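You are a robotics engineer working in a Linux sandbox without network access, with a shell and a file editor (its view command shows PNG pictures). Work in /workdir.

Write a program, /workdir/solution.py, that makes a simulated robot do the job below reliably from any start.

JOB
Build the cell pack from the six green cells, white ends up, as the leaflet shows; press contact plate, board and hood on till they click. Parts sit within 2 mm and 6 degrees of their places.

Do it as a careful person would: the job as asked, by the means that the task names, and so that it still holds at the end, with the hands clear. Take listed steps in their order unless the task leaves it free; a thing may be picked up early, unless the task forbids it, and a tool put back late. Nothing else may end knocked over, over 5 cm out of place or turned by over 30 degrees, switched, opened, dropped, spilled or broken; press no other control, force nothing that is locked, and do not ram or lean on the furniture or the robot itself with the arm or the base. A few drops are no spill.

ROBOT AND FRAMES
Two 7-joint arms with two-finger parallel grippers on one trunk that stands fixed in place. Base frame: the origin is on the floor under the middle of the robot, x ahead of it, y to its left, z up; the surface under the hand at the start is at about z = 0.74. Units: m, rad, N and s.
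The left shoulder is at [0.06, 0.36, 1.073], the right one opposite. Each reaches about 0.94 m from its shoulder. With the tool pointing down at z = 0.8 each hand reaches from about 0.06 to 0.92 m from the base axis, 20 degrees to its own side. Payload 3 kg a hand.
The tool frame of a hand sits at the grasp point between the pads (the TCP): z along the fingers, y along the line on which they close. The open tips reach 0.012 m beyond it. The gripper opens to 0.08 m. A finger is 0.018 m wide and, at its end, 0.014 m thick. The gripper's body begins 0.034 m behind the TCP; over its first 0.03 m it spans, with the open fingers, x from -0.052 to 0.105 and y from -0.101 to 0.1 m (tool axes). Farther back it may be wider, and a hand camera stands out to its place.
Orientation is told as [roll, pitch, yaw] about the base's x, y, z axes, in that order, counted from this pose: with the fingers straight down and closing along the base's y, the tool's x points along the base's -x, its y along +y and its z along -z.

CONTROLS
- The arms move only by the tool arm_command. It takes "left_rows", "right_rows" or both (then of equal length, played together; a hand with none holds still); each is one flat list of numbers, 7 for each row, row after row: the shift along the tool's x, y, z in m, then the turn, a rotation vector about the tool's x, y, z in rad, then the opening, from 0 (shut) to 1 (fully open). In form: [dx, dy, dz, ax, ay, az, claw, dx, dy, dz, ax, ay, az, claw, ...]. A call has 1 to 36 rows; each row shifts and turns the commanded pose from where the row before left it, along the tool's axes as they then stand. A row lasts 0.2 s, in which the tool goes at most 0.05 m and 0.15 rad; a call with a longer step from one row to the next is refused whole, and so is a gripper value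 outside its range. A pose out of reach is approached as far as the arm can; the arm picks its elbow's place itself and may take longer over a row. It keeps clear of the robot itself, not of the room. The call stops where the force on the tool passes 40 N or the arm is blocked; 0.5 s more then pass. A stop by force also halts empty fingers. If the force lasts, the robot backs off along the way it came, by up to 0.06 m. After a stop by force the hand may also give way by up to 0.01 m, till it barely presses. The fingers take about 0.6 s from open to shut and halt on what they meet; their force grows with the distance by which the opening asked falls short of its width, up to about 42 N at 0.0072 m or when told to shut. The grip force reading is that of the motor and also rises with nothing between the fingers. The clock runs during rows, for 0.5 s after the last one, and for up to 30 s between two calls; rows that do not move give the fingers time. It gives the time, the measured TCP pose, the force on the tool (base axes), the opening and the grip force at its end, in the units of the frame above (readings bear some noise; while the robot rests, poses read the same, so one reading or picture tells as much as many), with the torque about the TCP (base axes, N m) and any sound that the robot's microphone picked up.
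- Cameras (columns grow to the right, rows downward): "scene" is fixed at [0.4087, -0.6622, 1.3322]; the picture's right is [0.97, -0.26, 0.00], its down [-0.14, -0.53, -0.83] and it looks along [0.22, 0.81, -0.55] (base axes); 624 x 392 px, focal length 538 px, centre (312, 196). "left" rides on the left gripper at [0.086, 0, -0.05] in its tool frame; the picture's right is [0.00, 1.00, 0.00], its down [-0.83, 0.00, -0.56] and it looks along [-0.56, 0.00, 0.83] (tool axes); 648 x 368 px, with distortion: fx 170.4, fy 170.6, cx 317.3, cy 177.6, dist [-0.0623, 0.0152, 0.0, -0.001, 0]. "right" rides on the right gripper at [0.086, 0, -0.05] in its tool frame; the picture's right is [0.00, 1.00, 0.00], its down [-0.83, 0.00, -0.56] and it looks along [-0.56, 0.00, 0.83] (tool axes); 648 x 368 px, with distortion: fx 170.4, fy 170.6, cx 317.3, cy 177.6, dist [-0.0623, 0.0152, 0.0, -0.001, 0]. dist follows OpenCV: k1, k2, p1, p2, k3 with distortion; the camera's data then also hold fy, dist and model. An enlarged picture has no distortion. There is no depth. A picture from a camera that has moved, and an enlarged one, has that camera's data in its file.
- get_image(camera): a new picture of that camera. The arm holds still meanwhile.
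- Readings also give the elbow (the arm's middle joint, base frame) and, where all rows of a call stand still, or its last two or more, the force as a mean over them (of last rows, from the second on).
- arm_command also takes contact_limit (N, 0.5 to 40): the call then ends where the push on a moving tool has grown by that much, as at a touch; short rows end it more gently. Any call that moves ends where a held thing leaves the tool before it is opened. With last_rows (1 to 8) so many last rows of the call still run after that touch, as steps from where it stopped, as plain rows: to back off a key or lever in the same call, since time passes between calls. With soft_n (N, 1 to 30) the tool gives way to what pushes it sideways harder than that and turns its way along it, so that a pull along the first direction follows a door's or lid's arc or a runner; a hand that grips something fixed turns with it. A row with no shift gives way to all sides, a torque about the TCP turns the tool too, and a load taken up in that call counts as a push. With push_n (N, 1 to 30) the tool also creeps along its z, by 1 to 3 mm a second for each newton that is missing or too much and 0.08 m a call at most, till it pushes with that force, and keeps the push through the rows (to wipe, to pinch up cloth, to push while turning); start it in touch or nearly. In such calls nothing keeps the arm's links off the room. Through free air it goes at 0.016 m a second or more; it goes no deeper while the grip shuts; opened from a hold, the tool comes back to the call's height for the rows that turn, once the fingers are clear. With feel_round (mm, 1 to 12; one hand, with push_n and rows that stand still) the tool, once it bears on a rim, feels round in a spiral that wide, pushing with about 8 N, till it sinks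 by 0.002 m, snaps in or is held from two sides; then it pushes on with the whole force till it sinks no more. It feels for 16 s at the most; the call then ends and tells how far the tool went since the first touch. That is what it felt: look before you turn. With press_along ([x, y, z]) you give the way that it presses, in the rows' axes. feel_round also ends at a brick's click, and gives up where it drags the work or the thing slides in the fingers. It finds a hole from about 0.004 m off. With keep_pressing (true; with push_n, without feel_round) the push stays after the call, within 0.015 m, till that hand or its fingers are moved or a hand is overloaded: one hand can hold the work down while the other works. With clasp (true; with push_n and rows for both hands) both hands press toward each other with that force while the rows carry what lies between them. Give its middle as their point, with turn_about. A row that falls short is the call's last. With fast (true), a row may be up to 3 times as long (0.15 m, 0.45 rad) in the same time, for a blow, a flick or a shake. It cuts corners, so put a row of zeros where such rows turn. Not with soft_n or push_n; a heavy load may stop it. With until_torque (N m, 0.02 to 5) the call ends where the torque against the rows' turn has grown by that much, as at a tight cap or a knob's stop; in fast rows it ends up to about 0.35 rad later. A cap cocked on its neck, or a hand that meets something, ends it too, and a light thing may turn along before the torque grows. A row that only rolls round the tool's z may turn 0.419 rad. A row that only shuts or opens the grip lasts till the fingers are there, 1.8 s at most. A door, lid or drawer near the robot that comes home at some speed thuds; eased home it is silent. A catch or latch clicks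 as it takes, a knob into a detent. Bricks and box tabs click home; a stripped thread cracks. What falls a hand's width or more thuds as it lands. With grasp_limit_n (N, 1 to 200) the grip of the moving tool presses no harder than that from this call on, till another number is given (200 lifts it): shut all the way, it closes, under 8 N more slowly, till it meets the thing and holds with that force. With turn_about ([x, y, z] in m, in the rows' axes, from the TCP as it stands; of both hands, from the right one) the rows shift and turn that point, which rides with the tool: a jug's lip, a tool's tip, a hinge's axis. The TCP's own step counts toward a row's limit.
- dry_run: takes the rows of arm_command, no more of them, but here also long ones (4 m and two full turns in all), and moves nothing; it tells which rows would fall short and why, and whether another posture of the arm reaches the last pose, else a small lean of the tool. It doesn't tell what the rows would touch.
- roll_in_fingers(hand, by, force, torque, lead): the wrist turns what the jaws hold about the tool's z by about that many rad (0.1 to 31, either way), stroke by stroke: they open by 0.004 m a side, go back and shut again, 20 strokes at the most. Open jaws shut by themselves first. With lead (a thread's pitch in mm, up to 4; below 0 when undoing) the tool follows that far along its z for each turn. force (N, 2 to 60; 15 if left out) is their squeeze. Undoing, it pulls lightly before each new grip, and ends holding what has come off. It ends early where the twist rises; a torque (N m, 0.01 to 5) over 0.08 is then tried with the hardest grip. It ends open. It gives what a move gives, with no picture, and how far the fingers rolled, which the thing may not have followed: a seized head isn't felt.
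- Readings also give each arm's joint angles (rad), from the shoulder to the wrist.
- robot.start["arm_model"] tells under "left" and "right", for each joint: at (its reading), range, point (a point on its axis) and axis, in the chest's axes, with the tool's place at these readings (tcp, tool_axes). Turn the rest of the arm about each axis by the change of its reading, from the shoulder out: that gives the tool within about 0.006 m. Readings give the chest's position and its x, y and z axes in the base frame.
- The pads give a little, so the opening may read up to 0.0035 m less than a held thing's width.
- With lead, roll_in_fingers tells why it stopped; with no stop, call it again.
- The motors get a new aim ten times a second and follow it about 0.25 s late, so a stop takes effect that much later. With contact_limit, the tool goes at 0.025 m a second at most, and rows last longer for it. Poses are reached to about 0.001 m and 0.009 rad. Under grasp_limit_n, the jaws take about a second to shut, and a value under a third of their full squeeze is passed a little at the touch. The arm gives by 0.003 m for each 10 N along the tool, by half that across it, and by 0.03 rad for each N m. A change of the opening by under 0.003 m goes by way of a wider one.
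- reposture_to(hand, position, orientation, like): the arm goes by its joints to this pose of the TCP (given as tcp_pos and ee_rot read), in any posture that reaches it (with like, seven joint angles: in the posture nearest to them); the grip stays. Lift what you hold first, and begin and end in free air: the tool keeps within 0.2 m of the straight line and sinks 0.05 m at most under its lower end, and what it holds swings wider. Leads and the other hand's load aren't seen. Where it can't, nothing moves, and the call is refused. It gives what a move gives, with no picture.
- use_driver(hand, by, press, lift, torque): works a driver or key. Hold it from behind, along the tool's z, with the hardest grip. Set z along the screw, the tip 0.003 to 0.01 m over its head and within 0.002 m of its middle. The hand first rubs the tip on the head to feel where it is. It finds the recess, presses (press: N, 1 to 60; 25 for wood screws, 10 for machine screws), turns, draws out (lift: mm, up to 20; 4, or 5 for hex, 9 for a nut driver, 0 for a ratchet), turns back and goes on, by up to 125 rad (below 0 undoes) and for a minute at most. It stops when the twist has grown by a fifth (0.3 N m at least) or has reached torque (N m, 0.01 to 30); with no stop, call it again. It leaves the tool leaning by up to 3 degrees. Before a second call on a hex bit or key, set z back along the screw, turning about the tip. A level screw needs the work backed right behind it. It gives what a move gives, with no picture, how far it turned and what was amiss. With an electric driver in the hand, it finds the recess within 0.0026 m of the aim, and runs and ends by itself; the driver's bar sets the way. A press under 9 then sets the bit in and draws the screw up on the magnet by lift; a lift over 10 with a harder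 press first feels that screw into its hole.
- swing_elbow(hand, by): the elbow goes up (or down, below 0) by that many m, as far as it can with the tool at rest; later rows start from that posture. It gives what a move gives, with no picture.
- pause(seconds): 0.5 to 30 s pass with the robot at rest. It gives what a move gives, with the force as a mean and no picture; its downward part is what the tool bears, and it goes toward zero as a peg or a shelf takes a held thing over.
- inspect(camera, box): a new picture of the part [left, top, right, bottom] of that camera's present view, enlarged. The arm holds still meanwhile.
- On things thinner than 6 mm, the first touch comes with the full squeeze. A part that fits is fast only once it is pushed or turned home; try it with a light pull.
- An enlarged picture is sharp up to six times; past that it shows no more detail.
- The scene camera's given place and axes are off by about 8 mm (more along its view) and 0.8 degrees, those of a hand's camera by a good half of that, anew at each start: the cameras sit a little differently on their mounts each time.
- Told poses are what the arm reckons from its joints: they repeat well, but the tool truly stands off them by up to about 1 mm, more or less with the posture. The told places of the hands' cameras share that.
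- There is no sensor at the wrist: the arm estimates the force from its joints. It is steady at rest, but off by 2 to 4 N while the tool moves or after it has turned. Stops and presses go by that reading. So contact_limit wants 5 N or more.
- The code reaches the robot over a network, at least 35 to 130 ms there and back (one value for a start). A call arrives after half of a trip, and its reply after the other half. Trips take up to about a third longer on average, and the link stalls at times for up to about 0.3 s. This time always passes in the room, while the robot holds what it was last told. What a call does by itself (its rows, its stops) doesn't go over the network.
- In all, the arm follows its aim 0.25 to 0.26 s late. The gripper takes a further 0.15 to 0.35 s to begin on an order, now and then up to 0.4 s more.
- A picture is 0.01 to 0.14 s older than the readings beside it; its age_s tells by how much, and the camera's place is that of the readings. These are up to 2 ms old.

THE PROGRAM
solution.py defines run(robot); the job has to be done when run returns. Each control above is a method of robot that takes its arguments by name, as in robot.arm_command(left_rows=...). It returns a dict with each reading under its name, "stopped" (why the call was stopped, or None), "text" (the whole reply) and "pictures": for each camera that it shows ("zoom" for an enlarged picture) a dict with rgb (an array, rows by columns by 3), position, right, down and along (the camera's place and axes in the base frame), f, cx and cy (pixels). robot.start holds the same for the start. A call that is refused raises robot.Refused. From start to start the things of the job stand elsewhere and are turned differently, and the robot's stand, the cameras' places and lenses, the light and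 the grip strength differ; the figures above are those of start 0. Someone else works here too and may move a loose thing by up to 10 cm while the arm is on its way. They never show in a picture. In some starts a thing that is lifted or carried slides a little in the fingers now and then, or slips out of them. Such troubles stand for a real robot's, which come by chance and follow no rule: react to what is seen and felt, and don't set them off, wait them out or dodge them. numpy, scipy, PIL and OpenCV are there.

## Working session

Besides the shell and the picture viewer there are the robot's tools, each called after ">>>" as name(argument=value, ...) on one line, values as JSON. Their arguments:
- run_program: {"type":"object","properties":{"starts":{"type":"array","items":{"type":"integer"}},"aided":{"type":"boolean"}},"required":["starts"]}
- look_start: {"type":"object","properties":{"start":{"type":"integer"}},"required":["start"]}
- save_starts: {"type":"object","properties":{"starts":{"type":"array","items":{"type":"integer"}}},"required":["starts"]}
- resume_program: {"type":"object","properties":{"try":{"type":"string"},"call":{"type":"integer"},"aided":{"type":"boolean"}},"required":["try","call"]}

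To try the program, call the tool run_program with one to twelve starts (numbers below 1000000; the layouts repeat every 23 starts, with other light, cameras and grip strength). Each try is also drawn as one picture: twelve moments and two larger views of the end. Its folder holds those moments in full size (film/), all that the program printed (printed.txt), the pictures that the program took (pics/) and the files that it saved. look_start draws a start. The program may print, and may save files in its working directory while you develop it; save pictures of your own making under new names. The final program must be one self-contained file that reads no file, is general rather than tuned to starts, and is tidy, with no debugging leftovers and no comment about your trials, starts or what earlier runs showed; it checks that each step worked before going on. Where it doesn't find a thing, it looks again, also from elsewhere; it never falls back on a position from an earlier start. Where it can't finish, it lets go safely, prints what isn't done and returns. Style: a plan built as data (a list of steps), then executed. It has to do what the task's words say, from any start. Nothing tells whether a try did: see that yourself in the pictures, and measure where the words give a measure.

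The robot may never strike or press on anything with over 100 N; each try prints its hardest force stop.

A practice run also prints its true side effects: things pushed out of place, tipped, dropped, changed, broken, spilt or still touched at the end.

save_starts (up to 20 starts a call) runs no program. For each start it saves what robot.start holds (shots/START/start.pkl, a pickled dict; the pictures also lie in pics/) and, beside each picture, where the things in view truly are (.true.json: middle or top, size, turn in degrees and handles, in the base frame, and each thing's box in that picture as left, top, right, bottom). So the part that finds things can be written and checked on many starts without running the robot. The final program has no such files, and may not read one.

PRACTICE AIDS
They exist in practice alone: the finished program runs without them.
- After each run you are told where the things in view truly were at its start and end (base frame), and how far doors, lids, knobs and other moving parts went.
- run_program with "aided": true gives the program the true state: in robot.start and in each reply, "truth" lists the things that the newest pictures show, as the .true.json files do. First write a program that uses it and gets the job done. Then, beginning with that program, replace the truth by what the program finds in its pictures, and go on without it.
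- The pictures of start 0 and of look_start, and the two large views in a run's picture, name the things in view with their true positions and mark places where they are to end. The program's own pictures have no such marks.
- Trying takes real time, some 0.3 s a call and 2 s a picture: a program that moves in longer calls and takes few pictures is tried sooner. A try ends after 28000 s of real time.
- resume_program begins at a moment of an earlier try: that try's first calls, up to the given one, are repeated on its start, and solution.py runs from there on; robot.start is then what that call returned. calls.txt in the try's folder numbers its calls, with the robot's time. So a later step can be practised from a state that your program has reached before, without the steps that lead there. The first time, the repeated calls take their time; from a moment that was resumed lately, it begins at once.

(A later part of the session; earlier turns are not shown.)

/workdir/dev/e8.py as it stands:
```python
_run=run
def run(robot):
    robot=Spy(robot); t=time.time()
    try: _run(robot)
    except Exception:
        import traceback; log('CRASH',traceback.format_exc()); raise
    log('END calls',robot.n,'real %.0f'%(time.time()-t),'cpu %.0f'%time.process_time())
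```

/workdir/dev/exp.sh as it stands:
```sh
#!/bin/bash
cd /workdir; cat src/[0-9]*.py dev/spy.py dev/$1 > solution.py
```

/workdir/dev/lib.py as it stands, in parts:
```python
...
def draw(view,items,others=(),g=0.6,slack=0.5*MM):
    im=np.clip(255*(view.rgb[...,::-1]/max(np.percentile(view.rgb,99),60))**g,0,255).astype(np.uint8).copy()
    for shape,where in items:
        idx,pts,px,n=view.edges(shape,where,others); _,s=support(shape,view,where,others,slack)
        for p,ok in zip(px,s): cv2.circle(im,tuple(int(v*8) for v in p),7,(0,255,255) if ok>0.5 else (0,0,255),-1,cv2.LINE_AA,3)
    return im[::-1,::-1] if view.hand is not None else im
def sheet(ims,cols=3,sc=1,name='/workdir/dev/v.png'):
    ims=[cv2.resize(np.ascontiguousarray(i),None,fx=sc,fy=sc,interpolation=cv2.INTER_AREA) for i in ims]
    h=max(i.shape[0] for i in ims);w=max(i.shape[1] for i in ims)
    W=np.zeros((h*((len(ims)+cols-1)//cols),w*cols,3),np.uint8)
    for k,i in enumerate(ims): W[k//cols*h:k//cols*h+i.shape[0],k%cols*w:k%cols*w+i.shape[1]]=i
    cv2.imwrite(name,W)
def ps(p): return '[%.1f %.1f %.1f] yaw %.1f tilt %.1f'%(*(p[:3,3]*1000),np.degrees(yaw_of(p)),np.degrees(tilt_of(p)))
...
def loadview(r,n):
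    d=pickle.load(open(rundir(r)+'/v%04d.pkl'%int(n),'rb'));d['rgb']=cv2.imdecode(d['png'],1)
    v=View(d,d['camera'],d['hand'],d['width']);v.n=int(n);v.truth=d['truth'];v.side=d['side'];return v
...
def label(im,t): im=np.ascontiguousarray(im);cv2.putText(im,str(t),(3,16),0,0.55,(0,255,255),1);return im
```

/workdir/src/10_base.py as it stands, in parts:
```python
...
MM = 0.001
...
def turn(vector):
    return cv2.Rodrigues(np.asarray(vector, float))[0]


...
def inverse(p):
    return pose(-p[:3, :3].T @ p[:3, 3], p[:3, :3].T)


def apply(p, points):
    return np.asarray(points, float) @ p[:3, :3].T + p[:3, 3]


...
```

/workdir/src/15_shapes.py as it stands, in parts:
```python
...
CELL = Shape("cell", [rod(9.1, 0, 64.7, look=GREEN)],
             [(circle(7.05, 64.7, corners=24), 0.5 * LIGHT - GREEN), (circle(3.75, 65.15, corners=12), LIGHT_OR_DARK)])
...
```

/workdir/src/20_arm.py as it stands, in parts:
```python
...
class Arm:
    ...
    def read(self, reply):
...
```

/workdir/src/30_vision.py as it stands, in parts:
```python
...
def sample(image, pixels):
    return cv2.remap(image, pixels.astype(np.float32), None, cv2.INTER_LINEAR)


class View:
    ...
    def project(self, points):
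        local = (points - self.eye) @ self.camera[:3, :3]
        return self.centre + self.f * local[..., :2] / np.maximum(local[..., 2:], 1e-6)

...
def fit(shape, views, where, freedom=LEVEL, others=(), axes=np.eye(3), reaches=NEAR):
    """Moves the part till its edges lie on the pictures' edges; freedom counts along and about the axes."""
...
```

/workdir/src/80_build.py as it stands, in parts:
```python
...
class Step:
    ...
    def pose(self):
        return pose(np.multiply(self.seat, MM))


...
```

```bash
cd /workdir; tail -qn1 runs/016*/log.txt; grep -v '^  #\|^size\|^sight\|^held\|^REL\|^DOWN' runs/016_start2/log.txt | sed -n '/cell 4 into the tray 0/,$p' | cut -c1-200 | head -50
```

```text
END calls 313 real 611 cpu 46
END calls 416 real 681 cpu 57
END calls 345 real 651 cpu 51
END calls 542 real 940 cpu 77
STEP put cell 4 into the tray 0
plan cell left 53.7 18.2 from [778.6 107.8 805.7] yaw 0.0 tilt 0.0 to [462.9 19.9 888.4] yaw -0.4 tilt 0.0 cost 0.12 gap 10.3
TROUBLE the left hand did not get where it should (stopped in row 7 (left hand): the held thing left the tool)
STEP put cell 4 into the tray 1
found cell [778.8 108.0 740.0] yaw 0.0 tilt 0.0 0.9
plan cell left 53.7 18.2 from [778.8 108.0 805.7] yaw 0.0 tilt 0.0 to [462.9 19.9 888.4] yaw -0.4 tilt 0.0 cost 0.32 gap 10.5
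TROUBLE the left hand did not get where it should (stopped in row 14 (left hand): the held thing left the tool)
STEP put cell 4 into the tray 2
found cell [684.7 82.3 740.0] yaw 0.0 tilt 0.0 0.95
plan cell right 53.7 18.2 from [684.7 82.3 805.7] yaw 0.0 tilt 0.0 to [462.9 20.2 888.5] yaw -0.3 tilt 0.0 cost 0.08 gap 26.0
TROUBLE the right hand did not get where it should (stopped in row 8 (right hand): the held thing left the tool)
STEP put cell 4 into the tray 3
found cell [685.2 82.8 740.0] yaw 0.0 tilt 0.0 0.95
plan cell left 53.7 18.2 from [685.2 82.8 805.7] yaw 0.0 tilt 0.0 to [462.2 19.5 888.3] yaw -0.5 tilt 0.0 cost 0.00 gap 25.5
STEP put cell 5 into the tray 0
plan cell left 53.7 18.2 from [623.4 403.7 805.7] yaw 0.0 tilt 0.0 to [462.9 -1.3 888.5] yaw -0.5 tilt 0.0 cost 0.00 gap 17.4
TROUBLE the left hand did not get where it should (stopped in row 11 (left hand): the held thing left the tool)
STEP put cell 5 into the tray 1
found cell [583.9 305.1 762.5] yaw 65.2 tilt 102.7 0.92
plan cell left 53.7 18.2 from [787.1 340.4 805.7] yaw 0.0 tilt 0.0 to [462.9 -1.3 888.5] yaw -0.5 tilt 0.0 cost 0.20 gap 30.0
STEP put cell 6 into the tray 0
examine cell [583.9 305.1 762.5] yaw 65.2 tilt 102.7 -> [588.0 303.2 749.1] yaw 72.0 tilt 89.4 0.92
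TROUBLE no hand can get at the cell
STEP put cell 6 into the tray 1
examine cell [588.0 303.2 749.1] yaw 72.0 tilt 89.4 -> [588.2 303.0 749.1] yaw 72.1 tilt 89.4 0.96
TROUBLE no hand can get at the cell
STEP put cell 6 into the tray 2
examine cell [588.2 303.0 749.1] yaw 72.1 tilt 89.4 -> [588.0 303.1 749.1] yaw 72.1 tilt 89.4 0.96
TROUBLE no hand can get at the cell
STEP put cell 6 into the tray 3
examine cell [588.0 303.1 749.1] yaw 72.1 tilt 89.4 -> [587.9 302.9 749.1] yaw 72.2 tilt 89.4 0.97
TROUBLE no hand can get at the cell
STEP put cell 6 into the tray 4
examine cell [587.9 302.9 749.1] yaw 72.2 tilt 89.4 -> [588.1 302.9 749.1] yaw 72.1 tilt 89.4 0.96
TROUBLE no hand can get at the cell
STEP put cell 6 into the tray 5
examine cell [588.1 302.9 749.1] yaw 72.1 tilt 89.4 -> [587.9 303.0 749.1] yaw 72.1 tilt 89.4 0.97
TROUBLE no hand can get at the cell
STEP put cell 6 into the tray 6
examine cell [587.9 303.0 749.1] yaw 72.1 tilt 89.4 -> [587.8 303.1 749.1] yaw 72.2 tilt 89.4 0.97
TROUBLE no hand can get at the cell
END calls 416 real 681 cpu 57
```

```bash
cd /workdir && for s in 2 3 7; do grep -B3 'TROUBLE.*left the tool' runs/016_start$s/log.txt | grep -v TROUBLE | cut -c1-200; done
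```

```text
  #135 198.8 l n2 [778.6 108.8 805.9] [-0.003, -0.002, -0.007] E [ 358  266 1168] F [0.9, 0.6, 0.7] w 0.0313 0.2 {'contact_limit': 8} 
  #136 199.9 l n1 [778.6 108.8 805.9] [-0.003, -0.002, -0.007] E [ 358  266 1168] F [1.0, 0.3, 0.8] w 0.0173 29.5  
  #137 201.9 l n25 [725.9  93.6 818. ] [-0.005, -0.004, -0.009] E [ 334  263 1223] F [-0.3, -1.9, 1.0] w 0.0 20.4  stopped in row 7 (left hand): the held thing left the tool
--
  #163 231.3 l n2 [778.6 109.5 804.7] [0.004, 0.003, 0.004] E [ 353  251 1167] F [-1.0, 1.3, -1.3] w 0.0313 0.2 {'contact_limit': 8} 
  #164 232.5 l n1 [778.6 109.6 804.8] [0.004, 0.003, 0.004] E [ 353  251 1167] F [-1.0, 1.8, -1.2] w 0.0173 29.0  
  #165 235.9 l n25 [598.3  59.7 815.4] [0.002, 0.002, 0.004] E [ 270  238 1291] F [-1.4, -2.0, -2.2] w 0.0 20.6  stopped in row 14 (left hand): the held thing left the tool
--
  #192 264.9 r n2 [685.   82.9 806.3] [0.0, -0.005, 0.005] E [ 327 -195 1161] F [0.7, -1.6, 2.0] w 0.0316 0.1 {'contact_limit': 8} 
  #193 265.9 r n1 [685.   83.  806.4] [0.002, -0.005, 0.005] E [ 327 -195 1161] F [1.0, -1.6, 1.9] w 0.0173 29.6  
  #194 267.9 r n20 [620.9  64.6 820.1] [0.004, -0.01, 0.005] E [ 301 -211 1235] F [0.6, -0.7, 0.3] w 0.0 22.8  stopped in row 8 (right hand): the held thing left the tool
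--
  #247 328.7 l n2 [623.5 405.6 805. ] [0.0, -0.003, 0.004] E [ 282  379 1312] F [-0.8, 0.4, 0.6] w 0.0316 0.0 {'contact_limit': 8} 
  #248 329.9 l n1 [623.4 405.6 805.1] [0.0, -0.003, 0.004] E [ 282  379 1312] F [-0.7, 0.6, 0.6] w 0.0173 28.9  
  #249 332.6 l n30 [574.8 281.  817.4] [0.0, -0.003, 0.002] E [ 252  336 1336] F [-1.1, 1.4, -0.8] w 0.0 22.4  stopped in row 11 (left hand): the held thing left the tool
  #154 227.4 l n2 [733.2 179.2 805.5] [-0.005, -0.002, -0.002] E [ 331  274 1234] F [-0.9, -0.7, 0.8] w 0.0315 0.1 {'contact_limit': 8} 
  #155 228.8 l n1 [733.2 179.1 805.7] [-0.005, -0.002, -0.002] E [ 331  274 1234] F [-0.8, -1.1, 0.7] w 0.017 43.1  
  #156 231.5 l n24 [609.3 133.6 817.9] [-0.005, -0.003, -0.002] E [ 269  263 1304] F [-0.8, -1.4, 0.0] w 0.0 33.1  stopped in row 11 (left hand): the held thing left the tool
  #69 112.0 l n2 [745.   64.4 787.9] [-0.004, -0.002, 1.363] E [ 338  224 1176] F [0.8, -0.4, 0.2] w 0.041 0.1 {'contact_limit': 8} 
  #70 113.2 l n1 [745.   64.4 788. ] [-0.004, -0.002, 1.37] E [ 338  224 1176] F [0.3, 0.3, 1.2] w 0.0273 25.0  
  #71 119.0 l n26 [490.6  -2.  799.3] [-0.005, -0.009, 0.014] E [ 247  234 1309] F [1.8, 0.4, -0.7] w 0.0 14.6  stopped in row 26 (left hand): the held thing left the tool
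--
  #132 193.9 r n2 [658.1 135.  806.2] [0.002, -0.002, 0.002] E [ 314 -168 1145] F [0.2, 0.8, 0.2] w 0.0308 0.0 {'contact_limit': 8} 
  #133 195.1 r n1 [658.2 135.  806.3] [0.002, -0.002, 0.002] E [ 314 -168 1145] F [0.4, 0.8, -0.1] w 0.0173 24.8  
  #134 199.8 r n19 [499.5  -0.  889.8] [0.003, -0.003, 0.002] E [ 208 -261 1347] F [1.7, 0.7, -0.1] w 0.0 19.9  heard: thud | stopped in row 19 (right hand): the held thing left the tool
--
  #243 349.9 l n2 [690.   99.2 805.7] [0.0, -0.005, -0.003] E [ 332  293 1242] F [-0.3, -0.5, 0.4] w 0.0305 0.1 {'contact_limit': 8} 
  #244 351.5 l n1 [690.   99.2 805.8] [0.0, -0.005, -0.003] E [ 332  293 1242] F [-0.7, -0.9, 0.6] w 0.0173 24.7  
  #245 354.5 l n20 [572.8  57.4 855.2] [-0.003, -0.01, 0.007] E [ 263  287 1318] F [-1.2, -0.6, 0.4] w 0.0 19.0  stopped in row 12 (left hand): the held thing left the tool
--
  #464 666.9 l n2 [650.6  61.5 756.2] [-0.002, 0.0, -0.506] E [ 329  260 1229] F [0.2, -0.5, 0.3] w 0.0575 0.0 {'contact_limit': 8} 
  #465 668.6 l n1 [650.2  61.4 756.1] [-0.002, 0.0, -0.499] E [ 329  259 1229] F [0.0, -0.7, 1.3] w 0.0443 25.1  
  #466 671.7 l n16 [562.4  20.4 829.3] [-0.005, -0.003, -0.229] E [ 264  250 1303] F [-1.0, -1.1, 1.8] w 0.0 18.6  stopped in row 12 (left hand): the held thing left the tool
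```

```bash
cd /workdir && cat dev/lay.py; grep '^found' runs/016_start2/log.txt | sed -n '31,50p' | cut -c1-100; grep -A12 'cell 6 into the tray 0' runs/016_start2/log.txt | grep look
```

```text
import json,glob,pickle,sys
def things(s):
    out={}
    for c in ('scene','left','right'):
        for t in json.load(open(f'/workdir/shots/{s}/pics/000_{c}.true.json'))['things']:
            out[(t['name'],tuple(t['centre']))]=t
    return list(out.values())
if __name__=='__main__':
  for s in range(23):
    d=pickle.load(open(f'shots/{s}/start.pkl','rb'))
    print('==',s,d['left_tcp_pos'],d['right_tcp_pos'],d['chest position'],d['pictures']['scene']['position'],d['pictures']['scene']['f'],d['pictures']['left']['f'])
    for t in sorted(things(s),key=lambda t:t['name']):
        print('   ',t['name'],t['centre'],t['yaw'],t['tilt'],t['size'] if s==1 else '',{k:v for k,v in t.items() if k not in('name','centre','yaw','tilt','size','box','foot_top_z')} or '')
found leaflet [934.9 58.9 740.0] yaw -0.2 tilt 0.0 0.84
found cell [617.0 70.1 740.0] yaw 0.0 tilt 0.0 0.97
found cell [580.7 132.6 740.0] yaw 0.0 tilt 0.0 0.95
found cell [707.3 111.9 740.0] yaw 0.0 tilt 0.0 0.94
found cell [623.4 403.7 740.0] yaw 0.0 tilt 0.0 0.9
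found cell [787.1 340.4 740.0] yaw 0.0 tilt 0.0 0.9
found cell [778.6 107.8 740.0] yaw 0.0 tilt 0.0 0.86
found dead cell [686.6 321.2 740.0] yaw 0.0 tilt 0.0 0.88
found dead cell [734.4 225.2 740.0] yaw 0.0 tilt 0.0 0.84
found cell stand [711.5 249.3 740.0] yaw 90.0 tilt 0.0 0.99
found hood [759.2 30.2 740.0] yaw 9.6 tilt 0.0 0.9
found tray [543.6 215.9 740.0] yaw 23.1 tilt 0.0 0.99
found board [605.6 -119.8 743.3] yaw 24.2 tilt 0.6 0.95
found contact plate [688.2 -179.5 743.1] yaw 75.8 tilt 1.9 0.91
found board rest [762.9 -76.7 740.0] yaw 89.9 tilt 0.0 0.89
found cell [778.8 108.0 740.0] yaw 0.0 tilt 0.0 0.9
found cell [684.7 82.3 740.0] yaw 0.0 tilt 0.0 0.95
found cell [685.2 82.8 740.0] yaw 0.0 tilt 0.0 0.95
found cell [583.9 305.1 762.5] yaw 65.2 tilt 102.7 0.92
  #292 look f=776
  #294 look f=849
  #297 look f=460
  #298 look f=227
```

```bash
cd /workdir && grep -v '^  #\|^size\|^sight\|^held\|^DOWN' runs/016_start7/log.txt | sed -n '/stand the tray where both hands reach it 0/,$p' | cut -c1-170; echo; grep -v '^  #\|^size\|^held\|^DOWN' runs/016_start3/log.txt | sed -n '/contact plate on 0/,$p' | cut -c1-170
```

```text
STEP stand the tray where both hands reach it 0
plan tray left 36 27.8 from [746.7 62.0 788.0] yaw 77.7 tilt 0.0 to [490.5 -1.5 788.0] yaw -0.0 tilt 0.0 cost 0.13 gap 27.9
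TROUBLE a cell nearby seems to have moved
STEP stand the tray where both hands reach it 1
plan tray left 36 27.8 from [745.4 63.8 788.0] yaw 77.9 tilt 0.0 to [490.5 -1.5 788.0] yaw -0.0 tilt 0.0 cost 0.32 gap 26.2
TROUBLE the left hand did not get where it should (stopped in row 26 (left hand): the held thing left the tool)
STEP stand the tray where both hands reach it 2
found tray [548.9 12.3 740.0] yaw 115.3 tilt 0.0 0.96
plan tray right 36 27.8 from [548.9 12.3 788.0] yaw 25.3 tilt 0.0 to [490.5 -1.5 788.0] yaw -0.0 tilt 0.0 cost 0.04 gap 30.0
STEP put cell 1 into the tray 0
plan cell right 53.7 18.2 from [661.5 30.6 805.7] yaw 0.0 tilt 0.0 to [500.2 20.4 881.3] yaw -0.2 tilt 0.0 cost 0.00 gap 30.0
REL cell [0.2 -0.2 -0.2] yaw 0.0 tilt 0.2 1.0 True
STEP put cell 2 into the tray 0
plan cell right 53.7 18.2 from [659.2 134.0 805.7] yaw 0.0 tilt 0.0 to [500.1 -1.1 888.7] yaw -0.2 tilt 0.0 cost 0.13 gap 30.0
TROUBLE the right hand did not get where it should (stopped in row 19 (right hand): the held thing left the tool)
STEP put cell 2 into the tray 1
found cell [541.1 32.5 749.1] yaw 32.8 tilt 90.0 0.91
plan cell right 53.7 18.2 from [800.4 -113.9 805.7] yaw 0.0 tilt 0.0 to [500.1 -1.1 888.7] yaw -0.2 tilt 0.0 cost 0.34 gap 19.2
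REL cell [-0.3 -0.0 -0.2] yaw -0.5 tilt 0.4 0.95 True
STEP put cell 3 into the tray 0
plan cell left 53.7 18.2 from [821.4 93.8 807.3] yaw 0.0 tilt 12.0 to [690.5 98.5 807.3] yaw 0.0 tilt 12.0 cost 0.61 gap 30.0
plan cell left 53.7 18.2 from [692.6 99.8 805.7] yaw 0.0 tilt 0.0 to [501.7 -20.0 888.4] yaw 0.7 tilt 0.0 cost 0.00 gap 30.0
REL cell [0.0 0.2 -0.2] yaw -0.0 tilt 0.2 0.97 True
STEP put cell 4 into the tray 0
plan cell left 44 18.2 from [893.2 100.3 798.9] yaw 0.0 tilt 32.0 to [690.5 98.5 798.9] yaw 0.0 tilt 32.0 cost 1.18 gap 22.8
plan cell left 53.7 18.2 from [690.7 98.9 805.7] yaw 0.0 tilt 0.0 to [479.7 23.4 888.5] yaw 1.0 tilt 0.0 cost 0.00 gap 30.0
TROUBLE the left hand did not get where it should (stopped in row 12 (left hand): the held thing left the tool)
STEP put cell 4 into the tray 1
found cell [634.7 75.9 740.0] yaw 0.0 tilt 0.0 0.95
plan cell right 53.7 18.2 from [634.7 75.9 805.7] yaw 0.0 tilt 0.0 to [479.7 23.4 888.5] yaw 1.0 tilt 0.0 cost 0.00 gap 30.0
REL cell [1.2 1.0 0.2] yaw -0.2 tilt 1.0 0.97 True
STEP put cell 5 into the tray 0
plan cell left 44 18.2 from [935.5 323.9 799.0] yaw -15.0 tilt 40.0 to [670.5 158.5 799.0] yaw -15.0 tilt 40.0 cost 1.57 gap 14.2
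plan cell left 53.7 18.2 from [670.6 158.2 805.7] yaw 0.0 tilt 0.0 to [480.1 1.0 888.5] yaw 0.6 tilt 0.0 cost 0.00 gap 30.0
REL cell [-0.0 0.8 0.0] yaw 0.4 tilt 0.9 0.98 True
STEP put cell 6 into the tray 0
examine cell [541.1 32.5 749.1] yaw 32.8 tilt 90.0 -> [540.9 34.4 749.1] yaw 33.0 tilt 90.0 0.98
plan cell left 44 18.2 from [590.4 66.5 756.1] yaw 33.0 tilt 50.0 to [564.4 155.0 799.0] yaw 30.0 tilt 40.0 cost 1.51 gap 20.8
plan cell left 53.7 18.2 from [570.4 157.8 805.7] yaw -0.0 tilt 0.0 to [480.7 -19.7 888.2] yaw 0.9 tilt 0.0 cost 0.00 gap 30.0
REL cell [-0.1 0.5 -0.1] yaw 0.0 tilt 0.4 0.99 True
STEP press the contact plate on 0
examine contact plate [705.4 -57.8 740.0] yaw 90.5 tilt 0.0 -> [704.9 -56.6 740.0] yaw 90.7 tilt 0.0 0.99
plan board right 3.5 45 from [711.7 -30.4 767.2] yaw -15.2 tilt 2.5 to [650.5 58.5 755.5] yaw -30.0 tilt 0.0 cost 0.42 gap 5.5
examine contact plate [704.9 -56.6 740.0] yaw 90.7 tilt 0.0 -> [705.0 -56.5 740.0] yaw 90.6 tilt 0.0 1.0
plan contact plate right 1.5 45.2 from [705.0 -56.5 753.5] yaw 90.6 tilt 0.0 to [491.0 1.9 836.1] yaw 91.1 tilt 0.0 cost 0.22 gap 9.2
TROUBLE the contact plate is not where it was
STEP press the contact plate on 1
gone contact plate [705.0 -56.5 740.0] yaw 90.6 tilt 0.0
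found contact plate [694.9 -111.0 740.0] yaw 101.5 tilt 0.0 0.99
examine contact plate [694.9 -111.0 740.0] yaw 101.5 tilt 0.0 -> [695.0 -109.5 740.0] yaw 101.3 tilt 0.0 1.0
plan contact plate right 1.5 45.2 from [695.0 -109.5 753.5] yaw -78.7 tilt 0.0 to [491.1 1.0 836.0] yaw 90.8 tilt 0.0 cost 0.20 gap 9.3
PUSH 10 822.3 1
REL contact plate [-0.1 -0.1 -0.3] yaw 0.4 tilt 0.2 0.98 True
STEP press the board on 0
examine board [649.7 60.1 740.0] yaw 60.0 tilt 0.0 -> [650.2 60.8 740.0] yaw 61.1 tilt 0.0 0.97
plan board left 3.5 45 from [650.2 60.8 755.5] yaw -28.9 tilt 0.0 to [490.8 0.8 843.5] yaw 0.6 tilt 0.0 cost 0.04 gap 30.0
TROUBLE the left hand did not get where it should (stopped in row 12 (left hand): the held thing left the tool)
STEP press the board on 1
found board [605.4 37.8 740.0] yaw 61.9 tilt 0.0 0.97
examine board [605.4 37.8 740.0] yaw 61.9 tilt 0.0 -> [604.7 38.3 740.0] yaw 61.6 tilt 0.0 0.97
plan board right 3.5 45 from [604.7 38.3 755.5] yaw -28.4 tilt 0.0 to [491.0 2.1 843.1] yaw 1.2 tilt 0.0 cost 0.04 gap 23.7
PUSH 10 829.0 1
REL board [0.1 0.4 0.3] yaw 0.6 tilt 1.1 0.89 True
STEP press the hood on 0
plan hood right 58 49.9 from [761.8 -196.8 810.0] yaw -23.4 tilt 0.0 to [490.2 1.6 908.5] yaw 90.5 tilt 0.0 cost 0.03 gap 30.0
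PUSH 10 816.0 1
REL hood [0.4 -0.4 0.1] yaw -0.0 tilt 0.2 0.98 True
END calls 542 real 940 cpu 77

STEP press the contact plate on 0
examine contact plate [708.6 -43.3 740.0] yaw 135.2 tilt 0.0 -> [707.4 -41.2 740.0] yaw 135.2 tilt 0.0 0.94
plan board left 3.5 45 from [745.7 -23.8 763.7] yaw -1.8 tilt 11.6 to [620.8 68.5 757.1] yaw -0.0 tilt 12.0 cost 1.22 gap 6.7
sight board [743.4 -26.7 747.3] yaw 87.1 tilt 15.8 d [0.98 0.39] 0.12 0.86
examine contact plate [707.4 -41.2 740.0] yaw 135.2 tilt 0.0 -> [707.2 -42.5 740.0] yaw 134.2 tilt 0.0 0.94
plan contact plate left 1.5 45.2 from [707.2 -42.5 753.5] yaw -45.8 tilt 0.0 to [443.1 68.0 836.5] yaw -89.6 tilt 0.0 cost 0.16 gap 22.6
sight contact plate [707.6 -42.8 740.0] yaw 134.3 tilt 0.0 d [ 0.39 -0.21] 0.15 1.0
sight pack [443.4 67.8 740.3] yaw -89.5 tilt 0.0 d [ 0.38 -0.27] 0.12 0.82
PUSH 10 817.5 1
REL contact plate [0.3 0.2 -1.0] yaw -0.1 tilt 0.6 0.88 True
STEP press the board on 0
examine board [622.2 69.3 740.0] yaw 90.0 tilt 0.0 -> [619.8 69.2 740.0] yaw 89.1 tilt 0.0 1.0
plan board left 3.5 45 from [619.8 69.2 755.5] yaw -0.9 tilt 0.0 to [442.9 67.4 844.2] yaw 0.4 tilt 0.0 cost 0.00 gap 30.0
sight board [619.8 69.2 740.0] yaw 89.1 tilt 0.0 d [0. 0.] 0.00 0.0
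TROUBLE the board is not where it was
STEP press the board on 1
gone board [619.8 69.2 740.0] yaw 89.1 tilt 0.0
found board [692.2 20.6 740.0] yaw 88.6 tilt 0.0 0.84
examine board [692.2 20.6 740.0] yaw 88.6 tilt 0.0 -> [692.8 20.0 740.0] yaw 91.9 tilt 0.0 1.0
plan board right 3.5 45 from [692.8 20.0 755.5] yaw 1.9 tilt 0.0 to [442.9 67.4 844.2] yaw 0.4 tilt 0.0 cost 0.00 gap 30.0
sight board [692.8 19.8 740.0] yaw 91.9 tilt 0.0 d [-0.01 -0.14] 0.04 0.97
sight pack [444.4 66.0 740.1] yaw -89.9 tilt 0.0 d [-0.   0.1] -0.03 0.96
PUSH 10 829.8 1
REL board [0.3 -0.4 0.9] yaw 0.4 tilt 0.9 0.92 True
STEP press the hood on 0
plan hood right 58 49.9 from [551.7 -85.2 810.0] yaw -20.6 tilt 0.0 to [444.6 65.5 908.3] yaw 90.1 tilt 0.0 cost 0.03 gap 30.0
sight hood [552.1 -85.5 740.0] yaw 159.6 tilt 0.0 d [ 0.39 -0.32] 0.20 0.87
sight pack [444.6 65.5 740.3] yaw -89.9 tilt 0.0 d [-0.04  0.  ] 0.01 1.0
PUSH 10 816.2 1
REL hood [0.3 -0.7 0.4] yaw -0.2 tilt 0.2 0.95 True
END calls 345 real 651 cpu 51
```

```bash
cd /workdir && grep -A40 'cell 6 into the tray 0' runs/016_start7/log.txt | grep look | tr '\n' ' '; cat > dev/show2.py <<'EOF'
# show2.py cols scale run:n run:n ...
exec(open('/workdir/dev/lib.py').read())
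sheet([label(draw(loadview(*a.split(':')),[]),a) for a in sys.argv[3:]],int(sys.argv[1]),float(sys.argv[2]))
EOF
N=$(grep -A12 'cell 6 into the tray 0' runs/016_start7/log.txt | grep look | head -2 | sed 's/  #\([0-9]*\).*/16_7:\1/'); python3 dev/show2.py 2 0.9 16_2:292 16_2:294 $N
```

```text
  #331 look f=786   #333 look f=968   #335 look f=768   #336 look f=163   #342 look f=496   #348 look f=729   #349 look f=163   #356 look f=517   #357 look f=724 
```

View /workdir/dev/v.png

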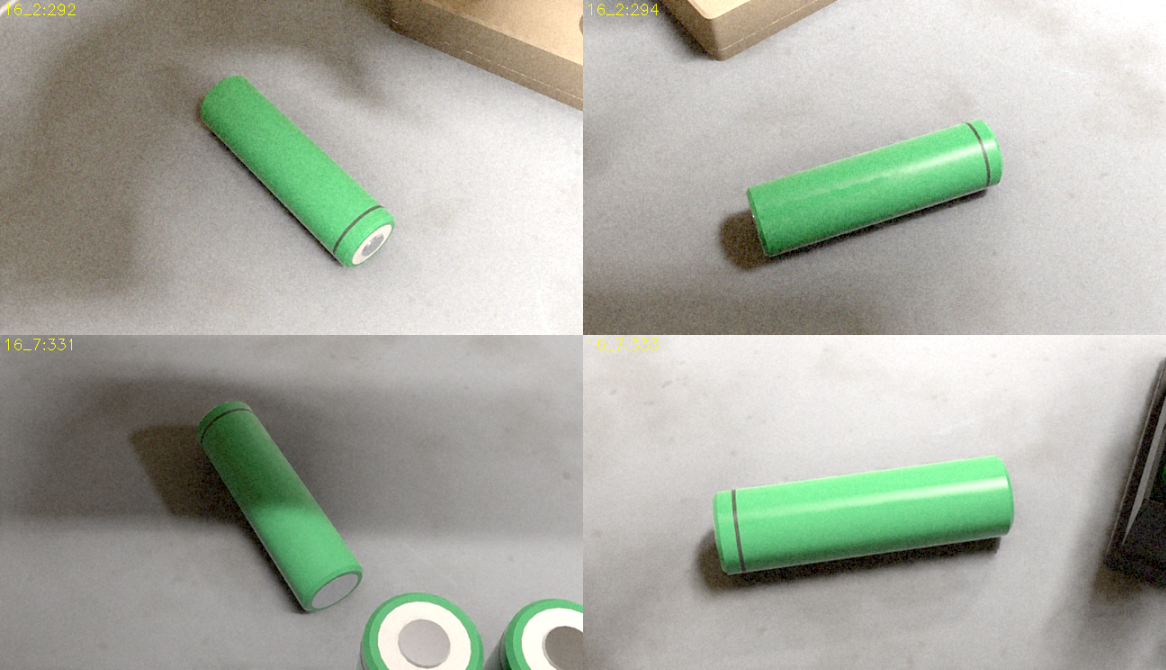

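```bash
cd /workdir
cat > dev/g1.py <<'EOF'
exec(open('/workdir/dev/lib.py').read())
def prof(view,where):
    eye=apply(inverse(where),view.eye); a=math.atan2(eye[1],eye[0])+np.linspace(-.6,.6,9)
    z=np.arange(0,64.8,0.25)*MM
    P=np.stack(np.broadcast_arrays(9.1*MM*np.cos(a)[:,None],9.1*MM*np.sin(a)[:,None],z),-1)
    return z,sample(view.rgb,view.project(apply(where,P)))[...,1].mean(0)
def P(x,y,z,yaw,tilt): return pose(np.array([x,y,z])*MM,turn(np.radians(yaw)*Z)@turn(np.radians(tilt)*Y))
for r,n,p in (('16_2',292,P(588,303.2,749.1,72,89.4)),('16_2',294,P(588,303.2,749.1,72,89.4)),('16_7',331,P(540.9,34.4,749.1,33,90)),('16_7',333,P(540.9,34.4,749.1,33,90)),('16_7',335,P(540.9,34.4,749.1,33,90)),('16_7',348,P(570.4,157.8,740,0,0))):
    v=loadview(r,n); p=fit(CELL,[v],p); z,g=prof(v,p)
    print(n,ps(p),'\n foot',g[:34].round().astype(int),'\n top ',g[::-1][:34].round().astype(int))
EOF
python3 dev/g1.py
```

```text
292 [588.0 303.3 749.1] yaw 72.2 tilt 89.4 
 foot [60 72 75 75 75 74 72 70 70 71 71 71 70 70 71 71 71 71 59 33 25 30 51 68 69 69 69 69 70 69 68 68 68 69] 
 top  [25 25 27 29 32 36 37 37 37 37 37 38 38 37 38 38 38 38 39 39 39 39 41 41 42 41 41 41 41 41 42 41 40 41]
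294 [587.9 303.1 749.1] yaw 72.3 tilt 89.4 
 foot [63 65 69 73 76 77 76 76 76 75 75 75 75 76 76 76 76 69 45 32 33 48 70 75 75 74 74 74 74 74 74 74 75 75] 
 top  [27 27 29 40 46 45 45 46 46 45 45 46 45 45 46 47 47 46 47 47 47 48 48 48 47 48 48 48 48 48 48 49 49 49]
331 [541.0 34.3 749.1] yaw 33.1 tilt 90.0 
 foot [83 85 85 86 86 93 97 96 97 98 98 98 97 97 97 97 97 98 98 98 98 98 98 98 98 98 98 98 99 99 99 99 98 98] 
 top  [27 27 30 34 34 28 26 28 29 28 29 29 29 29 29 28 23 16 10 11 17 26 29 29 29 30 30 29 29 29 29 29 28 28]
333 [540.9 34.4 749.1] yaw 33.0 tilt 90.0 
 foot [80 81 77 80 86 96 96 96 96 96 97 97 96 96 96 97 96 96 97 97 97 97 97 97 97 97 98 98 98 98 97 97 97 97] 
 top  [52 58 60 61 70 85 86 87 87 86 86 87 87 87 87 87 86 56 32 31 48 82 88 87 88 88 88 88 87 88 88 88 89 88]
335 [540.8 34.2 749.1] yaw 32.9 tilt 90.0 
 foot [103 106 103 107 123 138 138 138 139 138 138 139 139 139 139 140 139 139 140 139 140 141 140 140 140 141 140 140 140 141 142 140 140 141] 
 top  [ 32  78  94  95 106 129 130 130 130 131 130 131 130 130 130 129 131  91  49  49  66 120 129 130 130 131 130 131 131 130 130 130 131 131]
348 [570.0 157.3 740.0] yaw 0.0 tilt 0.0 
 foot [44 44 44 42 39 35 31 30 30 31 32 32 31 31 31 31 31 32 31 31 32 32 32 32 31 31 31 31 31 31 32 32 32 32] 
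 top  [60 60 59 58 56 48 40 39 40 40 40 40 39 40 40 40 40 33 21 14 15 24 35 39 40 40 39 39 39 39 40 40 40 40]
```

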